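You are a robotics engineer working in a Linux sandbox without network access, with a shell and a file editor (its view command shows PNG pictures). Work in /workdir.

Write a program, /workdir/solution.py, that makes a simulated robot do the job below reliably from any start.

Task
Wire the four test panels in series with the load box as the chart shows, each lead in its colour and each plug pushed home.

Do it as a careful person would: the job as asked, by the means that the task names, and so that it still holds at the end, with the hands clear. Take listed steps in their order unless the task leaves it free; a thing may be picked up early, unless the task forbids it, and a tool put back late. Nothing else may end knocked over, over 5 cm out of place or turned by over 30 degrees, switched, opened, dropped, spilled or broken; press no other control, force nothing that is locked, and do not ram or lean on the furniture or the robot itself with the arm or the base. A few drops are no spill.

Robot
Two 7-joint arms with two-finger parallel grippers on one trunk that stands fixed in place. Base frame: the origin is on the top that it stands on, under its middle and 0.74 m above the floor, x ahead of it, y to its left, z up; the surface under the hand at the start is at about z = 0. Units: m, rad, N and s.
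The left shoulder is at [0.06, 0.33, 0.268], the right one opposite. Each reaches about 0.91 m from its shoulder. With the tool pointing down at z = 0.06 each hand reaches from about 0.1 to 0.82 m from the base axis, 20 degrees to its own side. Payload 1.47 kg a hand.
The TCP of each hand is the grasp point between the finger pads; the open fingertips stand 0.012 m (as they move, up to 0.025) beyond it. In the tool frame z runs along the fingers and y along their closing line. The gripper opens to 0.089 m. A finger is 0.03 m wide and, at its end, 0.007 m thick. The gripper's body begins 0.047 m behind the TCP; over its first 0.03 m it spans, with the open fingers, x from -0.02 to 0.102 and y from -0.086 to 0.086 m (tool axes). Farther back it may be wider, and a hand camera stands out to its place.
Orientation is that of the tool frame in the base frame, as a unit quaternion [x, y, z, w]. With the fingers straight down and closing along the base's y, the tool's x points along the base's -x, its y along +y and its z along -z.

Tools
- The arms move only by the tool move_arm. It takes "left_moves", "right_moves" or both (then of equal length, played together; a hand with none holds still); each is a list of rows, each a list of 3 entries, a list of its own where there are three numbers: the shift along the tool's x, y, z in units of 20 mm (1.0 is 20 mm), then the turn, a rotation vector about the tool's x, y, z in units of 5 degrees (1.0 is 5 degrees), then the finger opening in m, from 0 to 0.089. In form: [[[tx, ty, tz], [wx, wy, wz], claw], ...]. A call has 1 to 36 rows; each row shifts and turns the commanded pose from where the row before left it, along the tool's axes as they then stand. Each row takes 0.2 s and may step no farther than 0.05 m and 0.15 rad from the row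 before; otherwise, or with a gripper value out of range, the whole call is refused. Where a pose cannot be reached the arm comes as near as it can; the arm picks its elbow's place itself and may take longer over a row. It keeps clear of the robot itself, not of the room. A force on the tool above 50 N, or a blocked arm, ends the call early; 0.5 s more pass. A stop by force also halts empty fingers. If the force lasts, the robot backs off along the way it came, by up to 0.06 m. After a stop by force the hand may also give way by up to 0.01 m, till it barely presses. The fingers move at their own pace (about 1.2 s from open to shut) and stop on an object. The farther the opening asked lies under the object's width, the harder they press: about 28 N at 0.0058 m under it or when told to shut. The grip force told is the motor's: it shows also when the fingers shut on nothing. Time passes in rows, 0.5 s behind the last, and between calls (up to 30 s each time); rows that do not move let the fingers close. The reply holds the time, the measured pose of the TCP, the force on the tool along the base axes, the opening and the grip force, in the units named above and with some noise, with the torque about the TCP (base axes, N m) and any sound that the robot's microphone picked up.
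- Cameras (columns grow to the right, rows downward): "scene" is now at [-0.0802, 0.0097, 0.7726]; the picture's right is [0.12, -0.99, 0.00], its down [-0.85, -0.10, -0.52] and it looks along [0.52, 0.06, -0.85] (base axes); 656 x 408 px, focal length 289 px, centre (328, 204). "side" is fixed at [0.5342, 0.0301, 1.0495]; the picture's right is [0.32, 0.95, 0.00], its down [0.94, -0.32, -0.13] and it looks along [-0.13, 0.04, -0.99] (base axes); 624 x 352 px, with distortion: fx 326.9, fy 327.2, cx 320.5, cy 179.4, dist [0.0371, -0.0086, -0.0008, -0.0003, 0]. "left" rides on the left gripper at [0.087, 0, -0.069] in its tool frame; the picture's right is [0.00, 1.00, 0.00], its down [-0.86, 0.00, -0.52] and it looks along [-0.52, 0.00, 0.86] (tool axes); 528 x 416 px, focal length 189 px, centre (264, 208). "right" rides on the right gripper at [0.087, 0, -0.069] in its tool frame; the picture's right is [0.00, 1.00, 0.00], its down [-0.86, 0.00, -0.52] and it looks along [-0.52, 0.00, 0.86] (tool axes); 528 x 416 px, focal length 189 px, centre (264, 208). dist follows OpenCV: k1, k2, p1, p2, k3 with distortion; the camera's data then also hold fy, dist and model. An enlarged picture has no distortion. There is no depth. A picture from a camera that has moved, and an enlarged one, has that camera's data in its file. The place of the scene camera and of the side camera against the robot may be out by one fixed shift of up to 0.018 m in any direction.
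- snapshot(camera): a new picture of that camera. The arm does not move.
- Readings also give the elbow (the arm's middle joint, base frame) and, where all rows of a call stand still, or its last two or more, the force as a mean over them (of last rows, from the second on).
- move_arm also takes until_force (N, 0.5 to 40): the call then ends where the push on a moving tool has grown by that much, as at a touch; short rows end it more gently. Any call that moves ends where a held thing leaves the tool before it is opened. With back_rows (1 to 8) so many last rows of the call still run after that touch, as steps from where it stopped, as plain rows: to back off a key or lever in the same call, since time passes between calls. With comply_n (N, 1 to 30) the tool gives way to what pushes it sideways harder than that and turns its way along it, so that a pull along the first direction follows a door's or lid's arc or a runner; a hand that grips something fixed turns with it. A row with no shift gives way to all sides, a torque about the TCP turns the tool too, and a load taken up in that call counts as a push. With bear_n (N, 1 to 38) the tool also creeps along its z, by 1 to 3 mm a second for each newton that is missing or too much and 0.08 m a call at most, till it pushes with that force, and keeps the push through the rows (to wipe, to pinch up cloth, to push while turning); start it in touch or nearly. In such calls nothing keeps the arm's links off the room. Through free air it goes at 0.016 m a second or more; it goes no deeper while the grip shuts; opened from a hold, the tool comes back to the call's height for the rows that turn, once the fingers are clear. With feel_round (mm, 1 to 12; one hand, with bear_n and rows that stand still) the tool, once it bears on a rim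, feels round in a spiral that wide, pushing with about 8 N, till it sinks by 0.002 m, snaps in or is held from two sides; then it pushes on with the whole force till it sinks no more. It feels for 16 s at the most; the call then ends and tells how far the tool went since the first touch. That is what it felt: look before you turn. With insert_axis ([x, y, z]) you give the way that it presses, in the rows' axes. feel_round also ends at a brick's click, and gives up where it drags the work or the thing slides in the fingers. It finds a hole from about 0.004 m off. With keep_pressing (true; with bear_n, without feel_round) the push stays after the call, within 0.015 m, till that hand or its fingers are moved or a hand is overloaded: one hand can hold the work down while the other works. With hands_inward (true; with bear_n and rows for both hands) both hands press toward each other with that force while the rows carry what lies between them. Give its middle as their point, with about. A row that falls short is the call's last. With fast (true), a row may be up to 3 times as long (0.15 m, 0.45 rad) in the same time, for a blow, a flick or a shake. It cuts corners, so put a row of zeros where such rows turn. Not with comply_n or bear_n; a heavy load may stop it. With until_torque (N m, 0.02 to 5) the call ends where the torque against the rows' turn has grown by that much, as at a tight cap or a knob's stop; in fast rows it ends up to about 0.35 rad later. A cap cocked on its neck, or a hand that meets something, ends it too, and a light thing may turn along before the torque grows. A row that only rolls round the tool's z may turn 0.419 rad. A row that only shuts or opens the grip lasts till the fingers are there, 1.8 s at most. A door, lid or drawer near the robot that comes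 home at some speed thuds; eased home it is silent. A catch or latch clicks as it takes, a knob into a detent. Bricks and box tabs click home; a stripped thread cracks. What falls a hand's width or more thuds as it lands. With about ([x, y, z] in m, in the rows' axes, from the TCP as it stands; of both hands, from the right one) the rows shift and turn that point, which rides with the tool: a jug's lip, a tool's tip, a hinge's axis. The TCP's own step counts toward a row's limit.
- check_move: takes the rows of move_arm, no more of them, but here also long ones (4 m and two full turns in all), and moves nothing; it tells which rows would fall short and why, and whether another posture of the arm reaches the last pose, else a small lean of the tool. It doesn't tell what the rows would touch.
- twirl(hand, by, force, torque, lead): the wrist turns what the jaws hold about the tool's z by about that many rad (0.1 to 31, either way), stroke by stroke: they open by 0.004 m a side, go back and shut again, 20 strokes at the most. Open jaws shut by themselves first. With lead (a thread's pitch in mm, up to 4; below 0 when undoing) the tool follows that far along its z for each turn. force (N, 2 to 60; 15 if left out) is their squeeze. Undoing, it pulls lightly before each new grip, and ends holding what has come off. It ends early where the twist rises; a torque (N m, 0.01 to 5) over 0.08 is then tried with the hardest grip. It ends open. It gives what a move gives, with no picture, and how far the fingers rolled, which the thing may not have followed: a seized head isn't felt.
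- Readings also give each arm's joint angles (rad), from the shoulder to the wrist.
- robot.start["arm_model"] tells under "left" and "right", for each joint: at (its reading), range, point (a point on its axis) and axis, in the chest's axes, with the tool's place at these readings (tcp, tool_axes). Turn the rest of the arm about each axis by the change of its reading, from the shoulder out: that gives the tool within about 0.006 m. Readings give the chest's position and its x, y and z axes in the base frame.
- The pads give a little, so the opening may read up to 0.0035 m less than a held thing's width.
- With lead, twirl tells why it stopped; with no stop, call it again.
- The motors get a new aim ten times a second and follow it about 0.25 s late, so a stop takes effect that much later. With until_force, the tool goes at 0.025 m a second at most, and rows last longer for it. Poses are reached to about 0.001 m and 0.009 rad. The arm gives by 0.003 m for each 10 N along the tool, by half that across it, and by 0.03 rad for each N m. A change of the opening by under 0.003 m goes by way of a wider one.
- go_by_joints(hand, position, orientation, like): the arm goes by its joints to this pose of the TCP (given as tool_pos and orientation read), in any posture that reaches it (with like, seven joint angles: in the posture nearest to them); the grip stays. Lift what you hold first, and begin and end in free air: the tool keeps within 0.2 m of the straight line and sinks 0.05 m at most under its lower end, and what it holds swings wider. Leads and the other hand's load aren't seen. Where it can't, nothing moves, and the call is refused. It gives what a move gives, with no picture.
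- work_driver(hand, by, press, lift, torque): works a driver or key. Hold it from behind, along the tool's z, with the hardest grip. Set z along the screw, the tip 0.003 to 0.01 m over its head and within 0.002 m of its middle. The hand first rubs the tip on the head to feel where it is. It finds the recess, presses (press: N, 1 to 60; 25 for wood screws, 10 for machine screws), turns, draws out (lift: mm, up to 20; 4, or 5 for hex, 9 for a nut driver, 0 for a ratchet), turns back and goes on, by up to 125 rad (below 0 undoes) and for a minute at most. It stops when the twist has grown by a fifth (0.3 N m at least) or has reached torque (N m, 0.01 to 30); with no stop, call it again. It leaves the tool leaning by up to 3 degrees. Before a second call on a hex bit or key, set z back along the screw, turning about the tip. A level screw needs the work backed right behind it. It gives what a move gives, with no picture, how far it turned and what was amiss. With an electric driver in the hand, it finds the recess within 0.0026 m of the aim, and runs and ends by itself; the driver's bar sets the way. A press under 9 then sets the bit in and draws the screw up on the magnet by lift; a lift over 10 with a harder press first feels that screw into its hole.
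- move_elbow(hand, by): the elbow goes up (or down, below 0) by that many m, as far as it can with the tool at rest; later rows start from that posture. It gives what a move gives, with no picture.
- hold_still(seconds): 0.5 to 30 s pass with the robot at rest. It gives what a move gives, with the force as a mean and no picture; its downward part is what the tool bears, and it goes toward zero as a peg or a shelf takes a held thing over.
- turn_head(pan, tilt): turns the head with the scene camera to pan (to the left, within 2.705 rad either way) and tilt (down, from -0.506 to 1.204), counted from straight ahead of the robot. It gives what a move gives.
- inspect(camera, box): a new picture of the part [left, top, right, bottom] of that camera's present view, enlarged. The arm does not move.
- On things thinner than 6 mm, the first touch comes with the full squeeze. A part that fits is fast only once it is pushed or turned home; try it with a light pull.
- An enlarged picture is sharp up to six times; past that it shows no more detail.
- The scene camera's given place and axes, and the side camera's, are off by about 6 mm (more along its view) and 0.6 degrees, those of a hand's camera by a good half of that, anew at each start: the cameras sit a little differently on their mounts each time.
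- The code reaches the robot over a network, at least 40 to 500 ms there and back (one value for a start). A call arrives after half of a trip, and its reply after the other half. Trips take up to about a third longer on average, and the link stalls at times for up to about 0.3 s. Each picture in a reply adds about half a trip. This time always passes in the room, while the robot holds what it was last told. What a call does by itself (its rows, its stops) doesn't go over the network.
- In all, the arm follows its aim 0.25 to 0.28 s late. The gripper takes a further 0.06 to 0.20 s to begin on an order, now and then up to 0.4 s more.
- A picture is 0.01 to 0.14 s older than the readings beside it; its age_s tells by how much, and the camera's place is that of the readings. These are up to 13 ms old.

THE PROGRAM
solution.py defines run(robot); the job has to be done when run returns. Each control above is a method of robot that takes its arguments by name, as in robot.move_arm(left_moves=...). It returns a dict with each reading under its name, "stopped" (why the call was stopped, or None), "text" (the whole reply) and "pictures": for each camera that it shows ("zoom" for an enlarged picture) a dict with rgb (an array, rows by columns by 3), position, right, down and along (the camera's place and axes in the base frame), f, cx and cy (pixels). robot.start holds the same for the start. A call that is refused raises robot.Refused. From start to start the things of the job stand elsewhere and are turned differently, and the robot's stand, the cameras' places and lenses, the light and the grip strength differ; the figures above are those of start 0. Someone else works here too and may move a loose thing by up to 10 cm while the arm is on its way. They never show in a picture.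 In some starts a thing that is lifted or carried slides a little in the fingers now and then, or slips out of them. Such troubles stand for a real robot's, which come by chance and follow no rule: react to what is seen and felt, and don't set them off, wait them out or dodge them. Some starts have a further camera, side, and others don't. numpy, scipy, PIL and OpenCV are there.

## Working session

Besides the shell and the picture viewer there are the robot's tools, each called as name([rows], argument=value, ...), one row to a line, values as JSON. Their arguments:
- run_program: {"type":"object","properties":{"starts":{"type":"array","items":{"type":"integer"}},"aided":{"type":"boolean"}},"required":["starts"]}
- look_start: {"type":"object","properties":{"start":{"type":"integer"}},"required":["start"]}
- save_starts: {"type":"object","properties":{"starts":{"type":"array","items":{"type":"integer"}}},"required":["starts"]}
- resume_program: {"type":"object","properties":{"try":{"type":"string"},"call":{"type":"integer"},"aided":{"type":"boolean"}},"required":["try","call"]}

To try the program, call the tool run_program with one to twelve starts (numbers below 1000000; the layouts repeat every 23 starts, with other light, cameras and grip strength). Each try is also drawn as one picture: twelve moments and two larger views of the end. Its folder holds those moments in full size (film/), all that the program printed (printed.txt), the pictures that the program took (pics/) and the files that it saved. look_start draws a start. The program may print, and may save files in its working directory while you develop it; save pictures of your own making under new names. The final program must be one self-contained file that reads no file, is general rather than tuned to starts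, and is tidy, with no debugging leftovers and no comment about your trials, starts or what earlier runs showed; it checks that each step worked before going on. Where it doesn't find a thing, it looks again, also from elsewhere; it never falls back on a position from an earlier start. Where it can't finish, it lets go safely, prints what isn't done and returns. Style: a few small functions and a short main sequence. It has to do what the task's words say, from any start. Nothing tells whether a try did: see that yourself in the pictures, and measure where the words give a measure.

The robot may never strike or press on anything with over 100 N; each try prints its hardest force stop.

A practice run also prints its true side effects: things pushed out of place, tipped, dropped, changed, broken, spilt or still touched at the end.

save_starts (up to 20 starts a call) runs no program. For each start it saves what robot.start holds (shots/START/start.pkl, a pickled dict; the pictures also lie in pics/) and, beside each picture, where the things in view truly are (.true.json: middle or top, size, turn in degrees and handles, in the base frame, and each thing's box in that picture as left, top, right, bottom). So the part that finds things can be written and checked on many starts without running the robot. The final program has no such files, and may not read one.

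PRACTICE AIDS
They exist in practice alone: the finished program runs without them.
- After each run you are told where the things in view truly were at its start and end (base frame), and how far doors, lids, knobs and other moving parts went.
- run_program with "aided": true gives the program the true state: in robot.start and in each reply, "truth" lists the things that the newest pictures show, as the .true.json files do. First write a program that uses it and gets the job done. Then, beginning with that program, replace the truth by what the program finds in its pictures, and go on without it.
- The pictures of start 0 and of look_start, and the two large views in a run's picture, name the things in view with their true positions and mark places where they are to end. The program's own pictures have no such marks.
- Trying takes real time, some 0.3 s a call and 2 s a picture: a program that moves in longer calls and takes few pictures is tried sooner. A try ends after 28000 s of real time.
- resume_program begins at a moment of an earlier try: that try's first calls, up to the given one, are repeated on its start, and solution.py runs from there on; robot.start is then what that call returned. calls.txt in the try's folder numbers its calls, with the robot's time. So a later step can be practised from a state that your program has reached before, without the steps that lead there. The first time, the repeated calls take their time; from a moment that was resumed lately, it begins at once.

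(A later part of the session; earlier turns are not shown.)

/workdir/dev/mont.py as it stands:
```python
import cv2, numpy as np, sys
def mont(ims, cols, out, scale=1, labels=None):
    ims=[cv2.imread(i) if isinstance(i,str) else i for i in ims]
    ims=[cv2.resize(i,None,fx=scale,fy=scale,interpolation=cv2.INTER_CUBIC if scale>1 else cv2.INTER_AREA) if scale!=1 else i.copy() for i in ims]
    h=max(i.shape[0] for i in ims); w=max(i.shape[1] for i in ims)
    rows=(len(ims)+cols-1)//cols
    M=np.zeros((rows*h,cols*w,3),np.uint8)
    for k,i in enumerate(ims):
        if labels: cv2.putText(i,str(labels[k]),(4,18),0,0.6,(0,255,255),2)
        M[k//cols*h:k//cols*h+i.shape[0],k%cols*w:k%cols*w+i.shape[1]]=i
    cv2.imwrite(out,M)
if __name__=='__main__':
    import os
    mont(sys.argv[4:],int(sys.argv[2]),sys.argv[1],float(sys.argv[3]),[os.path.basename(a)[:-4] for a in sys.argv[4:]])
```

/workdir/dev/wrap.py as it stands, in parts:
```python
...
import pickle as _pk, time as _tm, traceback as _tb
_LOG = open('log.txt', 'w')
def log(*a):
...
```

View /workdir/tmp/a.png

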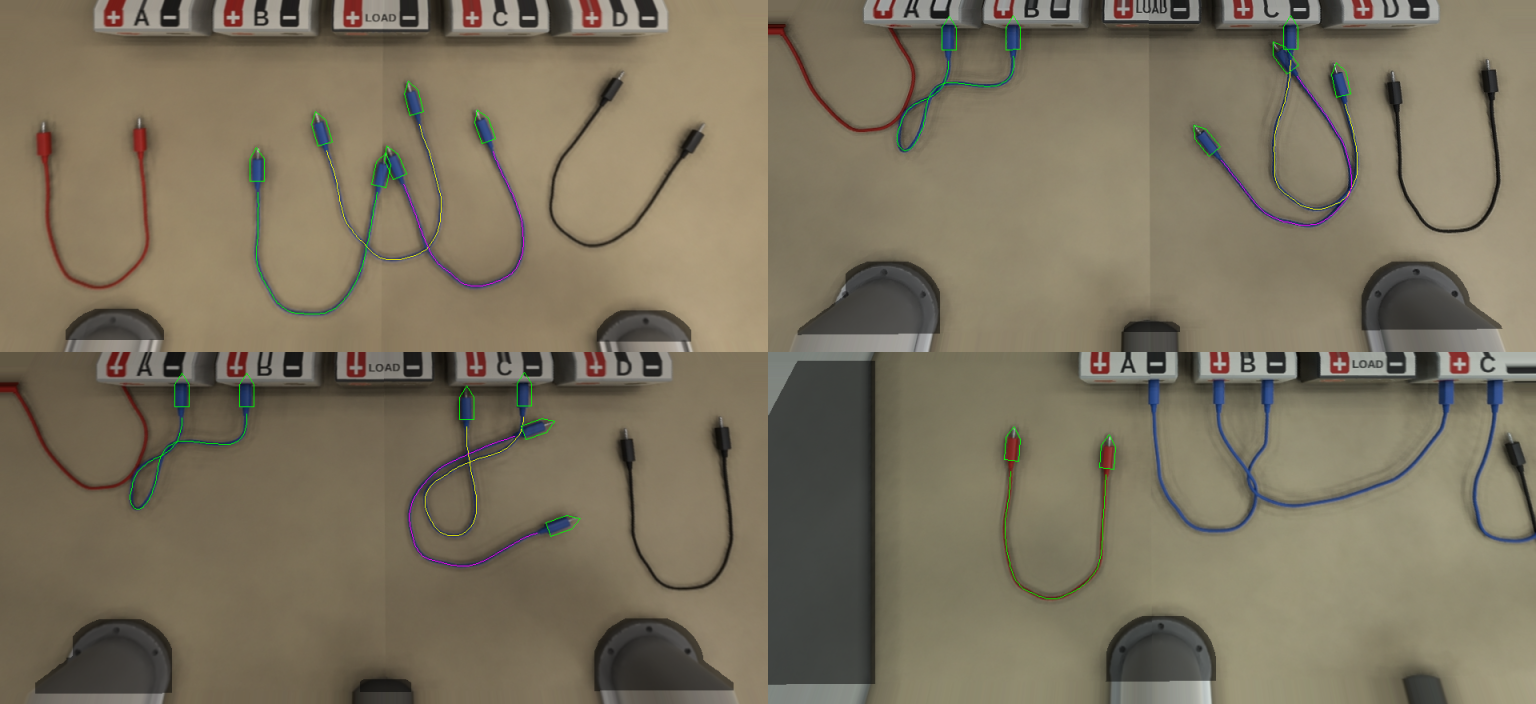

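run_program(starts=[0,2,3,4,5,6,7,8,9,11,12,13], aided=true)

```text
start 0: the program ran to its end; ended at 912 s after 485 calls; force stops 0; side effects: none; picture: runs/010_start0/film.png
truly, at the start (base frame, m): red lead middle [0.327, 0.492, 0.003]; red plug middle [0.457, 0.488, 0.007], turned -119.0 degrees; red plug middle [0.399, 0.383, 0.007], turned -119.0 degrees; blue lead middle [0.246, 0.163, 0.003]; blue plug middle [0.377, 0.165, 0.007], turned -116.0 degrees; blue plug middle [0.324, 0.058, 0.007], turned -116.0 degrees; blue lead middle [0.292, 0.078, 0.004]; blue plug middle [0.416, 0.111, 0.007], turned -101.0 degrees; blue plug middle [0.394, -0.006, 0.007], turned -103.0 degrees; blue lead middle [0.236, -0.16, 0.003]; blue plug middle [0.346, -0.08, 0.007], turned -78.0 degrees; blue plug middle [0.357, -0.2, 0.007], turned -84.0 degrees; black lead middle [0.253, -0.163, 0.005]; black plug middle [0.379, -0.155, 0.007], turned -113.0 degrees; black plug middle [0.34, -0.263, 0.007], turned -115.0 degrees
truly, at the end (base frame, m): red lead middle [0.36, 0.211, 0.017]; red plug middle [0.456, 0.347, 0.034], turned -90.0 degrees; red plug middle [0.456, 0.077, 0.034], turned -90.0 degrees; blue lead middle [0.371, 0.231, 0.023]; blue plug middle [0.456, 0.289, 0.034], turned -91.0 degrees; blue plug middle [0.456, 0.212, 0.034], turned -90.0 degrees; blue lead middle [0.36, 0.077, 0.014]; blue plug middle [0.456, 0.154, 0.034], turned -91.0 degrees; blue plug middle [0.456, -0.058, 0.034], turned -90.0 degrees; blue lead middle [0.343, -0.171, 0.017]; blue plug middle [0.456, -0.116, 0.034], turned -90.0 degrees; blue plug middle [0.456, -0.193, 0.034], turned -90.0 degrees; black lead middle [0.328, -0.179, 0.01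]; black plug middle [0.42, -0.149, 0.007], turned -120.0 degrees; black plug middle [0.456, -0.251, 0.034], turned -90.0 degrees; corner guard middle [0.346, -0.671, 0.015], turned -70.0 degrees
Trying again: there is no room to grip a black lead.
Trying again: there is no room to grip a black lead.
Trying again: there is no room to grip a black lead.
Trying again: there is no room to grip a black lead.
Trying again: there is no room to grip a black lead.
Trying again: there is no room to grip a black lead.
Trying again: there is no room to grip a black lead.
Trying again: there is no room to grip a black lead.
Trying again: there is no room to grip a black lead.
Trying again: there is no room to grip a black lead.
Trying again: there is no room to grip a black lead.
Trying again: there is no room to grip a black lead.
Trying again: there is no room to grip a black lead.
Trying again: there is no room to grip a black lead.
Trying again: there is no room to grip a black lead.
Trying again: there is no room to grip a black lead.
Trying again: there is no room to grip a black lead.
Trying again: there is no room to grip a black lead.
Trying again: there is no room to grip a black lead.
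Trying again: there is no room to grip a black lead.
Trying again: there is no room to grip a black lead.
Trying again: there is no room to grip a black lead.
Trying again: there is no room to grip a black lead.
Trying again: there is no room to grip a black lead.
Trying again: there is no room to grip a black lead.
Trying again: there is no room to grip a black lead.
Trying again: there is no room to grip a black lead.
Trying again: there is no room to grip a black lead.
Trying again: there is no room to grip a black lead.
Trying again: there is no room to grip a black lead.
Trying again: there is no room to grip a black lead.
Trying again: there is no room to grip a black lead.
Trying again: there is no room to grip a black lead.
Trying again: there is no room to grip a black lead.
Trying again: there is no room to grip a black lead.

start 2: the program ran to its end; ended at 745 s after 385 calls; force stops 1, the hardest at 50 N; side effects: none; picture: runs/010_start2/film.png
truly, at the start (base frame, m): red lead middle [0.221, 0.425, 0.003]; red plug middle [0.35, 0.445, 0.007], turned -108.0 degrees; red plug middle [0.312, 0.332, 0.007], turned -108.0 degrees; blue lead middle [0.16, 0.163, 0.003]; blue plug middle [0.279, 0.216, 0.007], turned -93.0 degrees; blue plug middle [0.272, 0.096, 0.007], turned -93.0 degrees; blue lead middle [0.177, 0.024, 0.003]; blue plug middle [0.306, 0.049, 0.007], turned -106.0 degrees; blue plug middle [0.27, -0.066, 0.007], turned -101.0 degrees; blue lead middle [0.153, -0.079, 0.004]; blue plug middle [0.255, 0.0, 0.007], turned -81.0 degrees; blue plug middle [0.279, -0.119, 0.007], turned -79.0 degrees; black lead middle [0.24, -0.436, 0.003]; black plug middle [0.321, -0.333, 0.007], turned -66.0 degrees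; black plug middle [0.37, -0.443, 0.007], turned -66.0 degrees
truly, at the end (base frame, m): red lead middle [0.259, 0.162, 0.021]; red plug middle [0.356, 0.297, 0.034], turned -90.0 degrees; red plug middle [0.356, 0.027, 0.034], turned -91.0 degrees; blue lead middle [0.241, 0.2, 0.015]; blue plug middle [0.356, 0.239, 0.034], turned -90.0 degrees; blue plug middle [0.356, 0.162, 0.034], turned -90.0 degrees; blue lead middle [0.249, -0.001, 0.015]; blue plug middle [0.356, 0.104, 0.034], turned -90.0 degrees; blue plug middle [0.356, -0.108, 0.034], turned -90.0 degrees; blue lead middle [0.265, -0.25, 0.02]; blue plug middle [0.356, -0.166, 0.034], turned -90.0 degrees; blue plug middle [0.356, -0.243, 0.034], turned -90.0 degrees; black lead middle [0.26, -0.169, 0.025]; black plug middle [0.356, -0.031, 0.034], turned -90.0 degrees; black plug middle [0.356, -0.301, 0.034], turned -90.0 degrees
Laying the plug down for a new grip: the right arm was stopped on its way.
Trying again: no plug sits squarely between the fingers.
All five leads are in and every plug is home.

start 3: the program ran to its end; ended at 710 s after 360 calls; force stops 0; side effects: none; picture: runs/010_start3/film.png
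truly, at the start (base frame, m): red lead middle [0.221, 0.354, 0.003]; red plug middle [0.334, 0.419, 0.007], turned -87.0 degrees; red plug middle [0.34, 0.299, 0.007], turned -87.0 degrees; blue lead middle [0.185, 0.085, 0.004]; blue plug middle [0.302, 0.152, 0.007], turned -90.0 degrees; blue plug middle [0.297, -0.003, 0.007], turned -102.0 degrees; blue lead middle [0.257, -0.018, 0.003]; blue plug middle [0.348, 0.073, 0.007], turned -74.0 degrees; blue plug middle [0.387, -0.042, 0.007], turned -74.0 degrees; blue lead middle [0.223, -0.12, 0.004]; blue plug middle [0.307, -0.019, 0.007], turned -67.0 degrees; blue plug middle [0.353, -0.13, 0.007], turned -67.0 degrees; black lead middle [0.273, -0.279, 0.003]; black plug middle [0.403, -0.291, 0.007], turned -123.0 degrees; black plug middle [0.338, -0.392, 0.007], turned -123.0 degrees
truly, at the end (base frame, m): red lead middle [0.359, 0.161, 0.021]; red plug middle [0.456, 0.297, 0.034], turned -90.0 degrees; red plug middle [0.456, 0.027, 0.034], turned -90.0 degrees; blue lead middle [0.341, 0.201, 0.015]; blue plug middle [0.456, 0.239, 0.034], turned -90.0 degrees; blue plug middle [0.456, 0.162, 0.034], turned -90.0 degrees; blue lead middle [0.349, -0.001, 0.015]; blue plug middle [0.456, 0.104, 0.034], turned -90.0 degrees; blue plug middle [0.456, -0.108, 0.034], turned -90.0 degrees; blue lead middle [0.343, -0.209, 0.014]; blue plug middle [0.456, -0.166, 0.034], turned -90.0 degrees; blue plug middle [0.456, -0.243, 0.034], turned -90.0 degrees; black lead middle [0.359, -0.166, 0.021]; black plug middle [0.456, -0.031, 0.034], turned -89.0 degrees; black plug middle [0.456, -0.301, 0.034], turned -90.0 degrees
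All five leads are in and every plug is home.

start 4: the program ran to its end; ended at 791 s after 337 calls; force stops 0; side effects: none; picture: runs/010_start4/film.png
truly, at the start (base frame, m): red lead middle [0.332, 0.447, 0.003]; red plug middle [0.462, 0.44, 0.007], turned -120.0 degrees; red plug middle [0.402, 0.337, 0.007], turned -120.0 degrees; blue lead middle [0.239, 0.059, 0.003]; blue plug middle [0.326, 0.154, 0.007], turned -70.0 degrees; blue plug middle [0.37, 0.043, 0.007], turned -71.0 degrees; blue lead middle [0.253, 0.037, 0.004]; blue plug middle [0.373, 0.095, 0.007], turned -90.0 degrees; blue plug middle [0.365, -0.025, 0.007], turned -89.0 degrees; blue lead middle [0.245, -0.101, 0.003]; blue plug middle [0.372, -0.071, 0.007], turned -104.0 degrees; blue plug middle [0.343, -0.188, 0.007], turned -100.0 degrees; black lead middle [0.277, -0.222, 0.004]; black plug middle [0.387, -0.149, 0.007], turned -82.0 degrees; black plug middle [0.398, -0.268, 0.007], turned -86.0 degrees
truly, at the end (base frame, m): red lead middle [0.359, 0.21, 0.017]; red plug middle [0.456, 0.347, 0.034], turned -90.0 degrees; red plug middle [0.456, 0.077, 0.034], turned -91.0 degrees; blue lead middle [0.354, 0.235, 0.019]; blue plug middle [0.456, 0.289, 0.034], turned -90.0 degrees; blue plug middle [0.456, 0.212, 0.034], turned -90.0 degrees; blue lead middle [0.355, 0.066, 0.015]; blue plug middle [0.456, 0.154, 0.034], turned -90.0 degrees; blue plug middle [0.456, -0.058, 0.034], turned -90.0 degrees; blue lead middle [0.341, -0.151, 0.015]; blue plug middle [0.456, -0.116, 0.034], turned -90.0 degrees; blue plug middle [0.456, -0.193, 0.034], turned -90.0 degrees; black lead middle [0.359, -0.117, 0.021]; black plug middle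 [0.456, 0.019, 0.034], turned -90.0 degrees; black plug middle [0.456, -0.251, 0.034], turned -90.0 degrees; corner guard middle [0.347, -0.671, 0.015], turned -70.0 degrees
All five leads are in and every plug is home.

start 5: the program ran to its end; ended at 1295 s after 659 calls; force stops 0; side effects: none; picture: runs/010_start5/film.png
truly, at the start (base frame, m): red lead middle [0.358, 0.362, 0.003]; red plug middle [0.433, 0.47, 0.007], turned -62.0 degrees; red plug middle [0.489, 0.364, 0.007], turned -62.0 degrees; blue lead middle [0.15, -0.003, 0.003]; blue plug middle [0.224, 0.105, 0.007], turned -62.0 degrees; blue plug middle [0.281, -0.001, 0.007], turned -62.0 degrees; blue lead middle [0.239, -0.191, 0.003]; blue plug middle [0.277, -0.07, 0.007], turned -52.0 degrees; blue plug middle [0.38, -0.168, 0.007], turned -53.0 degrees; blue lead middle [0.234, -0.196, 0.004]; blue plug middle [0.346, -0.119, 0.007], turned -80.0 degrees; blue plug middle [0.35, -0.236, 0.007], turned -76.0 degrees; black lead middle [0.231, -0.379, 0.003]; black plug middle [0.339, -0.306, 0.007], turned -83.0 degrees; black plug middle [0.354, -0.425, 0.007], turned -83.0 degrees
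truly, at the end (base frame, m): red lead middle [0.339, 0.146, 0.034]; red plug middle [0.405, 0.297, 0.034], turned -90.0 degrees; red plug middle [0.406, 0.027, 0.034], turned -90.0 degrees; blue lead middle [0.315, 0.233, 0.023]; blue plug middle [0.406, 0.239, 0.034], turned -89.0 degrees; blue plug middle [0.406, 0.162, 0.034], turned -89.0 degrees; blue lead middle [0.3, -0.002, 0.013]; blue plug middle [0.406, 0.104, 0.034], turned -90.0 degrees; blue plug middle [0.406, -0.108, 0.034], turned -90.0 degrees; blue lead middle [0.292, -0.195, 0.015]; blue plug middle [0.406, -0.166, 0.034], turned -90.0 degrees; blue plug middle [0.406, -0.243, 0.034], turned -90.0 degrees; black lead middle [0.309, -0.168, 0.021]; black plug middle [0.406, -0.031, 0.034], turned -90.0 degrees; black plug middle [0.406, -0.301, 0.034], turned -91.0 degrees
Trying again: a lead got caught or slipped out while it was carried.
Trying again: the fingers met something on their way to a plug.
Trying again: the fingers met something on their way to a plug.
Laying the plug down for a new grip: a plug did not go into its socket.
Laying the plug down for a new grip: the plug has shifted in the fingers.
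Laying the plug down for a new grip: the plug has shifted in the fingers.
All five leads are in and every plug is home.

start 6: the program ran to its end; ended at 822 s after 396 calls; force stops 0; side effects: none; picture: runs/010_start6/film.png
truly, at the start (base frame, m): red lead middle [0.255, 0.331, 0.003]; red plug middle [0.347, 0.423, 0.007], turned -72.0 degrees; red plug middle [0.384, 0.309, 0.007], turned -72.0 degrees; blue lead middle [0.298, 0.078, 0.003]; blue plug middle [0.409, 0.144, 0.007], turned -86.0 degrees; blue plug middle [0.419, 0.025, 0.007], turned -85.0 degrees; blue lead middle [0.295, 0.062, 0.004]; blue plug middle [0.425, 0.087, 0.007], turned -107.0 degrees; blue plug middle [0.388, -0.028, 0.007], turned -102.0 degrees; blue lead middle [0.235, -0.14, 0.003]; blue plug middle [0.364, -0.118, 0.007], turned -108.0 degrees; blue plug middle [0.327, -0.233, 0.007], turned -108.0 degrees; black lead middle [0.347, -0.386, 0.003]; black plug middle [0.414, -0.274, 0.007], turned -58.0 degrees; black plug middle [0.477, -0.376, 0.007], turned -58.0 degrees
truly, at the end (base frame, m): red lead middle [0.359, 0.161, 0.021]; red plug middle [0.456, 0.297, 0.034], turned -90.0 degrees; red plug middle [0.456, 0.027, 0.034], turned -90.0 degrees; blue lead middle [0.347, 0.176, 0.015]; blue plug middle [0.456, 0.239, 0.034], turned -90.0 degrees; blue plug middle [0.456, 0.162, 0.034], turned -90.0 degrees; blue lead middle [0.359, 0.024, 0.018]; blue plug middle [0.456, 0.104, 0.034], turned -90.0 degrees; blue plug middle [0.456, -0.108, 0.034], turned -91.0 degrees; blue lead middle [0.341, -0.201, 0.015]; blue plug middle [0.456, -0.166, 0.034], turned -90.0 degrees; blue plug middle [0.456, -0.243, 0.034], turned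 -90.0 degrees; black lead middle [0.359, -0.165, 0.021]; black plug middle [0.456, -0.031, 0.034], turned -90.0 degrees; black plug middle [0.456, -0.301, 0.034], turned -90.0 degrees
All five leads are in and every plug is home.

start 7: the program ran to its end; ended at 2913 s after 1273 calls; force stops 0; side effects: none; picture: runs/010_start7/film.png
truly, at the start (base frame, m): red lead middle [0.305, 0.271, 0.003]; red plug middle [0.418, 0.336, 0.007], turned -87.0 degrees; red plug middle [0.424, 0.216, 0.007], turned -87.0 degrees; blue lead middle [0.225, 0.0, 0.005]; blue plug middle [0.319, 0.072, 0.007], turned -82.0 degrees; blue plug middle [0.36, -0.025, 0.007], turned -80.0 degrees; blue lead middle [0.272, -0.017, 0.003]; blue plug middle [0.403, 0.018, 0.007], turned -103.0 degrees; blue plug middle [0.368, -0.093, 0.007], turned -96.0 degrees; blue lead middle [0.232, -0.13, 0.003]; blue plug middle [0.362, -0.148, 0.007], turned -122.0 degrees; blue plug middle [0.294, -0.245, 0.007], turned -126.0 degrees; black lead middle [0.304, -0.401, 0.003]; black plug middle [0.425, -0.351, 0.007], turned -95.0 degrees; black plug middle [0.415, -0.471, 0.007], turned -95.0 degrees
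truly, at the end (base frame, m): red lead middle [0.359, 0.111, 0.021]; red plug middle [0.456, 0.247, 0.034], turned -90.0 degrees; red plug middle [0.456, -0.023, 0.034], turned -90.0 degrees; blue lead middle [0.341, 0.146, 0.015]; blue plug middle [0.456, 0.189, 0.034], turned -90.0 degrees; blue plug middle [0.456, 0.112, 0.034], turned -90.0 degrees; blue lead middle [0.396, -0.082, 0.013]; blue plug middle [0.456, 0.054, 0.034], turned -90.0 degrees; blue plug middle [0.442, -0.177, 0.007], turned 177.0 degrees; blue lead middle [0.373, -0.213, 0.02]; blue plug middle [0.456, -0.216, 0.034], turned -90.0 degrees; blue plug middle [0.456, -0.293, 0.034], turned -90.0 degrees; black lead middle [0.365, -0.219, 0.016]; black plug middle [0.456, -0.081, 0.034], turned -90.0 degrees; black plug middle [0.456, -0.351, 0.034], turned -90.0 degrees
e plug down for a new grip: the plug has shifted in the fingers.
Laying the plug down for a new grip: the plug has shifted in the fingers.
Laying the plug down for a new grip: the plug has shifted in the fingers.
Laying the plug down for a new grip: the plug has shifted in the fingers.
Laying the plug down for a new grip: the plug has shifted in the fingers.
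Trying again: the fingers met something on their way to a plug.
Laying the plug down for a new grip: the plug has shifted in the fingers.
Trying again: a lead got caught or slipped out while it was carried.
Trying again: a lead got caught or slipped out while it was carried.
Trying again: a lead got caught or slipped out while it was carried.
Trying again: a lead got caught or slipped out while it was carried.
Trying again: a lead got caught or slipped out while it was carried.
Trying again: a lead got caught or slipped out while it was carried.
Trying again: a lead got caught or slipped out while it was carried.
Trying again: a lead got caught or slipped out while it was carried.
Trying again: a lead got caught or slipped out while it was carried.
Trying again: a lead got caught or slipped out while it was carried.
Trying again: a lead got caught or slipped out while it was carried.
Trying again: a lead got caught or slipped out while it was carried.
Trying again: a lead got caught or slipped out while it was carried.
Trying again: a lead got caught or slipped out while it was carried.
Trying again: a lead got caught or slipped out while it was carried.
Trying again: a lead got caught or slipped out while it was carried.
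Trying again: a lead got caught or slipped out while it was carried.
Trying again: a lead got caught or slipped out while it was carried.
Trying again: a lead got caught or slipped out while it was carried.
Trying again: a lead got caught or slipped out while it was carried.
Trying again: a lead got caught or slipped out while it was carried.
Trying again: a lead got caught or slipped out while it was carried.
Trying again: a lead got caught or slipped out while it was carried.
Trying again: a lead got caught or slipped out while it was carried.
Trying again: a lead got caught or slipped out while it was carried.
Trying again: a lead got caught or slipped out while it was carried.
Trying again: a lead got caught or slipped out while it was carried.
Trying again: a lead got caught or slipped out while it was carried.
Trying again: a lead got caught or slipped out while it was carried.

start 8: the program ran to its end; ended at 712 s after 356 calls; force stops 0; side effects: none; picture: runs/010_start8/film.png
truly, at the start (base frame, m): red lead middle [0.348, 0.445, 0.003]; red plug middle [0.479, 0.451, 0.007], turned -115.0 degrees; red plug middle [0.428, 0.342, 0.007], turned -115.0 degrees; blue lead middle [0.284, 0.12, 0.003]; blue plug middle [0.342, 0.237, 0.007], turned -54.0 degrees; blue plug middle [0.413, 0.14, 0.007], turned -54.0 degrees; blue lead middle [0.298, -0.02, 0.003]; blue plug middle [0.412, 0.043, 0.007], turned -88.0 degrees; blue plug middle [0.416, -0.077, 0.007], turned -88.0 degrees; blue lead middle [0.219, -0.148, 0.003]; blue plug middle [0.34, -0.098, 0.007], turned -95.0 degrees; blue plug middle [0.329, -0.217, 0.007], turned -95.0 degrees; black lead middle [0.242, -0.36, 0.003]; black plug middle [0.332, -0.265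, 0.007], turned -70.0 degrees; black plug middle [0.372, -0.378, 0.007], turned -70.0 degrees
truly, at the end (base frame, m): red lead middle [0.393, 0.145, 0.031]; red plug middle [0.456, 0.297, 0.034], turned -89.0 degrees; red plug middle [0.456, 0.027, 0.034], turned -90.0 degrees; blue lead middle [0.341, 0.199, 0.016]; blue plug middle [0.456, 0.239, 0.034], turned -90.0 degrees; blue plug middle [0.456, 0.162, 0.034], turned -90.0 degrees; blue lead middle [0.35, -0.001, 0.014]; blue plug middle [0.456, 0.104, 0.034], turned -90.0 degrees; blue plug middle [0.456, -0.108, 0.034], turned -90.0 degrees; blue lead middle [0.343, -0.21, 0.014]; blue plug middle [0.456, -0.166, 0.034], turned -90.0 degrees; blue plug middle [0.456, -0.243, 0.034], turned -90.0 degrees; black lead middle [0.359, -0.166, 0.02]; black plug middle [0.456, -0.031, 0.034], turned -90.0 degrees; black plug middle [0.456, -0.301, 0.034], turned -90.0 degrees
All five leads are in and every plug is home.

start 9: the program ran to its end; ended at 2849 s after 1382 calls; force stops 0; side effects: none; picture: runs/010_start9/film.png
truly, at the start (base frame, m): red lead middle [0.201, 0.22, 0.003]; red plug middle [0.316, 0.28, 0.007], turned -90.0 degrees; red plug middle [0.317, 0.16, 0.007], turned -90.0 degrees; blue lead middle [0.28, 0.036, 0.005]; blue plug middle [0.38, 0.118, 0.007], turned -82.0 degrees; blue plug middle [0.406, -0.003, 0.007], turned -77.0 degrees; blue lead middle [0.268, 0.057, 0.003]; blue plug middle [0.397, 0.052, 0.007], turned -118.0 degrees; blue plug middle [0.339, -0.054, 0.007], turned -124.0 degrees; blue lead middle [0.271, -0.17, 0.003]; blue plug middle [0.381, -0.1, 0.007], turned -84.0 degrees; blue plug middle [0.392, -0.219, 0.007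], turned -84.0 degrees; black lead middle [0.341, -0.36, 0.003]; black plug middle [0.472, -0.353, 0.007], turned -114.0 degrees; black plug middle [0.423, -0.463, 0.007], turned -114.0 degrees
truly, at the end (base frame, m): red lead middle [0.362, 0.155, 0.021]; red plug middle [0.456, 0.297, 0.034], turned -90.0 degrees; red plug middle [0.456, 0.027, 0.034], turned -90.0 degrees; blue lead middle [0.372, 0.08, 0.017]; blue plug middle [0.437, 0.028, 0.01], turned 36.0 degrees; blue plug middle [0.456, 0.162, 0.034], turned -90.0 degrees; blue lead middle [0.388, 0.066, 0.031]; blue plug middle [0.456, -0.107, 0.034], turned 89.0 degrees; blue plug middle [0.454, 0.239, 0.034], turned -92.0 degrees; blue lead middle [0.342, -0.193, 0.015]; blue plug middle [0.456, -0.166, 0.034], turned -90.0 degrees; blue plug middle [0.456, -0.243, 0.034], turned -90.0 degrees; black lead middle [0.362, -0.163, 0.022]; black plug middle [0.456, -0.031, 0.034], turned -90.0 degrees; black plug middle [0.456, -0.301, 0.034], turned -90.0 degrees
Laying the plug down for a new grip: the plug has shifted in the fingers.
Laying the plug down for a new grip: the plug has shifted in the fingers.
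Laying the plug down for a new grip: the plug has shifted in the fingers.
Laying the plug down for a new grip: the plug has shifted in the fingers.
Laying the plug down for a new grip: the plug has shifted in the fingers.
Laying the plug down for a new grip: the plug has shifted in the fingers.
Laying the plug down for a new grip: the plug has shifted in the fingers.
Trying again: the fingers met something on their way to a plug.
Trying again: no plug sits squarely between the fingers.
Trying again: the fingers met something on their way to a plug.
Laying the plug down for a new grip: the plug has shifted in the fingers.
Trying again: no free blue lead was found.
Trying again: no free blue lead was found.
Trying again: no free blue lead was found.
Trying again: no free blue lead was found.
Trying again: no free blue lead was found.
Trying again: no free blue lead was found.
Trying again: no free blue lead was found.
Trying again: no free blue lead was found.
Trying again: no free blue lead was found.
Trying again: no free blue lead was found.
Trying again: a lead got caught or slipped out while it was carried.
Trying again: no free blue lead was found.
Trying again: no free blue lead was found.
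Trying again: no free blue lead was found.
Trying again: no free blue lead was found.
Trying again: no free blue lead was found.
Trying again: no free blue lead was found.
Trying again: no free blue lead was found.
Trying again: no free blue lead was found.
Laying the plug down for a new grip: the plug has shifted in the fingers.
Laying the plug down for a new grip: the plug has shifted in the fingers.
Laying the plug down for a new grip: the plug did not get down to its socket.
Trying again: a lead got caught or slipped out while it was carried.
Trying again: a lead got caught or slipped out while it was carried.
Trying again: a blue plug is no longer where it was seen.
Trying again: a lead got caught or slipped out while it was carried.
Trying again: a blue plug is no longer where it was seen.

start 11: the program ran to its end; ended at 1721 s after 745 calls; force stops 0; side effects: none; picture: runs/010_start11/film.png
truly, at the start (base frame, m): red lead middle [0.19, 0.045, 0.003]; red plug middle [0.249, 0.162, 0.007], turned -54.0 degrees; red plug middle [0.316, 0.069, 0.007], turned -52.0 degrees; blue lead middle [0.263, -0.001, 0.004]; blue plug middle [0.394, 0.006, 0.007], turned -114.0 degrees; blue plug middle [0.332, -0.121, 0.007], turned -128.0 degrees; blue lead middle [0.274, -0.133, 0.003]; blue plug middle [0.381, -0.057, 0.007], turned -83.0 degrees; blue plug middle [0.396, -0.177, 0.007], turned -82.0 degrees; blue lead middle [0.244, -0.297, 0.003]; blue plug middle [0.347, -0.217, 0.007], turned -80.0 degrees; blue plug middle [0.369, -0.335, 0.007], turned -80.0 degrees; black lead middle [0.301, -0.508, 0.003]; black plug middle [0.396, -0.419, 0.007], turned -74.0 degrees; black plug middle [0.429, -0.534, 0.007], turned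 -74.0 degrees
truly, at the end (base frame, m): red lead middle [0.242, -0.009, 0.003]; red plug middle [0.258, 0.156, 0.007], turned -30.0 degrees; red plug middle [0.378, -0.031, 0.016], turned -46.0 degrees; blue lead middle [0.382, 0.033, 0.022]; blue plug middle [0.455, 0.138, 0.034], turned -88.0 degrees; blue plug middle [0.456, 0.062, 0.034], turned -89.0 degrees; blue lead middle [0.35, -0.101, 0.012]; blue plug middle [0.455, 0.004, 0.034], turned -90.0 degrees; blue plug middle [0.456, -0.208, 0.034], turned -90.0 degrees; blue lead middle [0.341, -0.302, 0.015]; blue plug middle [0.456, -0.266, 0.034], turned -90.0 degrees; blue plug middle [0.456, -0.343, 0.034], turned -90.0 degrees; black lead middle [0.359, -0.268, 0.021]; black plug middle [0.456, -0.131, 0.034], turned -90.0 degrees; black plug middle [0.456, -0.401, 0.034], turned -90.0 degrees
Trying again: a lead got caught or slipped out while it was carried.
Trying again: the left arm was stopped on its way.
Trying again: a lead got caught or slipped out while it was carried.
Trying again: the left arm was stopped on its way.
Trying again: the left arm was stopped on its way.
Trying again: no plug sits squarely between the fingers.
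Trying again: the left arm was stopped on its way.
Trying again: the left arm was stopped on its way.
Trying again: the fingers met something on their way to a plug.
Laying the plug down for a new grip: the plug has shifted in the fingers.
Trying again: the left arm was stopped on its way.
Trying again: the left arm was stopped on its way.
Trying again: a lead got caught or slipped out while it was carried.
Trying again: the left arm was stopped on its way.
Trying again: the left arm was stopped on its way.
Trying again: a lead got caught or slipped out while it was carried.
Trying again: the left arm was stopped on its way.
Trying again: the left arm was stopped on its way.
Trying again: no plug sits squarely between the fingers.
Trying again: the left arm was stopped on its way.
Trying again: the left arm was stopped on its way.
Trying again: a lead got caught or slipped out while it was carried.
Trying again: the left arm was stopped on its way.
Trying again: the left arm was stopped on its way.
Trying again: a lead got caught or slipped out while it was carried.
Trying again: the left arm was stopped on its way.
Trying again: the left arm was stopped on its way.
Trying again: a lead got caught or slipped out while it was carried.

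start 12: the program ran to its end; ended at 701 s after 386 calls; force stops 0; side effects: none; picture: runs/010_start12/film.png
truly, at the start (base frame, m): red lead middle [0.366, 0.467, 0.003]; red plug middle [0.496, 0.454, 0.007], turned -123.0 degrees; red plug middle [0.43, 0.354, 0.007], turned -123.0 degrees; blue lead middle [0.266, 0.255, 0.003]; blue plug middle [0.396, 0.245, 0.007], turned -122.0 degrees; blue plug middle [0.335, 0.145, 0.007], turned -120.0 degrees; blue lead middle [0.296, 0.078, 0.003]; blue plug middle [0.423, 0.109, 0.007], turned -103.0 degrees; blue plug middle [0.395, -0.007, 0.007], turned -103.0 degrees; blue lead middle [0.232, -0.201, 0.003]; blue plug middle [0.332, -0.117, 0.007], turned -77.0 degrees; blue plug middle [0.359, -0.234, 0.007], turned -77.0 degrees; black lead middle [0.324, -0.446, 0.003]; black plug middle [0.38, -0.328, 0.007], turned -53.0 degrees; black plug middle [0.452, -0.424, 0.007], turned -53.0 degrees
truly, at the end (base frame, m): red lead middle [0.359, 0.162, 0.022]; red plug middle [0.456, 0.297, 0.034], turned -90.0 degrees; red plug middle [0.456, 0.027, 0.034], turned -90.0 degrees; blue lead middle [0.341, 0.197, 0.015]; blue plug middle [0.456, 0.239, 0.034], turned -90.0 degrees; blue plug middle [0.456, 0.162, 0.034], turned -90.0 degrees; blue lead middle [0.349, -0.002, 0.015]; blue plug middle [0.456, 0.104, 0.034], turned -90.0 degrees; blue plug middle [0.456, -0.108, 0.034], turned -90.0 degrees; blue lead middle [0.341, -0.2, 0.015]; blue plug middle [0.456, -0.166, 0.034], turned -90.0 degrees; blue plug middle [0.456, -0.243, 0.034], turned -90.0 degrees; black lead middle [0.359, -0.166, 0.021]; black plug middle [0.456, -0.031, 0.034], turned -90.0 degrees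; black plug middle [0.456, -0.301, 0.034], turned -90.0 degrees
Trying again: a red plug is no longer where it was seen.
Trying again: a red plug is no longer where it was seen.
All five leads are in and every plug is home.

start 13: the program ran to its end; ended at 714 s after 377 calls; force stops 0; side effects: none; picture: runs/010_start13/film.png
truly, at the start (base frame, m): red lead middle [0.261, 0.297, 0.003]; red plug middle [0.392, 0.289, 0.007], turned -121.0 degrees; red plug middle [0.329, 0.186, 0.007], turned -122.0 degrees; blue lead middle [0.298, 0.151, 0.003]; blue plug middle [0.403, 0.228, 0.007], turned -81.0 degrees; blue plug middle [0.421, 0.109, 0.007], turned -81.0 degrees; blue lead middle [0.242, -0.005, 0.004]; blue plug middle [0.361, 0.048, 0.007], turned -93.0 degrees; blue plug middle [0.354, -0.072, 0.007], turned -93.0 degrees; blue lead middle [0.296, -0.083, 0.003]; blue plug middle [0.405, -0.011, 0.007], turned -84.0 degrees; blue plug middle [0.418, -0.13, 0.007], turned -84.0 degrees; black lead middle [0.291, -0.331, 0.003]; black plug middle [0.406, -0.269, 0.007], turned -89.0 degrees; black plug middle [0.409, -0.389, 0.007], turned -89.0 degrees
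truly, at the end (base frame, m): red lead middle [0.359, 0.164, 0.021]; red plug middle [0.456, 0.297, 0.034], turned -90.0 degrees; red plug middle [0.456, 0.027, 0.034], turned -90.0 degrees; blue lead middle [0.342, 0.194, 0.015]; blue plug middle [0.456, 0.239, 0.034], turned -90.0 degrees; blue plug middle [0.456, 0.162, 0.034], turned -90.0 degrees; blue lead middle [0.349, -0.003, 0.016]; blue plug middle [0.456, 0.104, 0.034], turned -90.0 degrees; blue plug middle [0.456, -0.108, 0.034], turned -90.0 degrees; blue lead middle [0.384, -0.153, 0.025]; blue plug middle [0.455, -0.166, 0.034], turned -90.0 degrees; blue plug middle [0.456, -0.243, 0.034], turned -90.0 degrees; black lead middle [0.36, -0.165, 0.018]; black plug middle [0.456, -0.031, 0.034], turned -90.0 degrees; black plug middle [0.456, -0.301, 0.034], turned -90.0 degrees
All five leads are in and every plug is home.
```

```bash
cd /workdir && python3 dev/sum.py 010; python3 - <<'E'
import sys; sys.path.insert(0,'dev')
from mont import mont
import glob
S=[0,2,3,4,5,6,7,8,9,11,12,13]
mont([f'runs/010_start{s}/chart.png' for s in S],4,'tmp/a.png',0.7,S)
mont([f'runs/010_start{s}/end.png' for s in S],3,'tmp/b.png',0.9,S)
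E
sed -i 's/^_LOG = open/def print(*a, file=None, flush=False, _p=print): _p(*a, file=file or _LOG, flush=True)\n_LOG = open/' dev/wrap.py
```

```text
0 ends:deeed_eeek calls 485 real 1700 cpu 315 F21 ey0.39 out (-1.0, 0.8) UNPLUG 1 [77]; there is no room to grip a black lead [313, 316, 319, 322, 325]+30
2 ends:______eeek calls 385 real 1396 cpu 161 F23 ey0.49 out (-0.8, 0.1) the right arm was stopped on its way [255]; no plug sits squarely between the finger [255]; DRAW OUT [293]; OUT-OF-REACH [302]
3 OK calls 360 real 1323 cpu 154 F21 ey0.40 out (-1.3, 0.2) 
4 OK calls 337 real 1380 cpu 153 F23 ey0.40 out (-0.8, 0.2) 
5 OK calls 659 real 2144 cpu 284 F22 ey0.45 out (-0.7, 11.8) DRAW OUT [385, 427]; a lead got caught or slipped out while i [390]; the fingers met something on their way t [407, 420]; a plug did not go into its socket [467]; the plug has shifted in the fingers [487, 538]
6 ends:__eedkeeek calls 396 real 1438 cpu 161 F21 ey0.40 out (-0.9, 0.2) DRAW OUT [150, 308]
7 ends:__eedk_eek calls 1273 real 4134 cpu 771 F21 ey0.41 out (-0.9, 5.2) DRAW OUT [171, 399, 607, 619, 631]+26; the plug has shifted in the fingers [195, 219, 238, 267, 331]+2; UNPLUG 3 [275, 358]; UNPLUG 7 [526, 573]; the fingers met something on their way t [546]; a lead got caught or slipped out while i [612, 624, 636, 648, 660]+24; UNPLUG 6 [732]
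8 OK calls 356 real 1296 cpu 154 F21 ey0.40 out (-1.1, 0.3) 
9 ends:d_e_dkeeek calls 1382 real 4351 cpu 851 F24 ey0.40 out (-1.3, 19.9) UNPLUG 1 [82, 594, 773]; the plug has shifted in the fingers [118, 136, 156, 176, 195]+5; the fingers met something on their way t [308, 387]; no plug sits squarely between the finger [375]; UNPLUG 3 [417]; no free blue lead was found [433, 436, 439, 442, 445]+13; DRAW OUT [542, 714, 830, 849, 868]+13; a lead got caught or slipped out while i [719, 1018, 1041, 1079]; the plug did not get down to its socket [974]; a blue plug is no longer where it was se [1060, 1088]
11 ends:__e__k____ calls 745 real 2818 cpu 406 F22 ey0.39 out (-0.6, 5.0) a lead got caught or slipped out while i [222, 241, 462, 496, 643]+2; the left arm was stopped on its way [230, 261, 265, 295, 299]+12; DRAW OUT [248, 282, 312, 469, 503]+4; no plug sits squarely between the finger [275, 529]; the fingers met something on their way t [308]; the plug has shifted in the fingers [338]
12 ends:____dkeee_ calls 386 real 1301 cpu 162 F20 ey0.40 out (-1.0, 4.4) a red plug is no longer where it was see [217, 222]
13 ends:deeedke_ek calls 377 real 1357 cpu 175 F21 ey0.40 out (-0.9, 0.1) 
```

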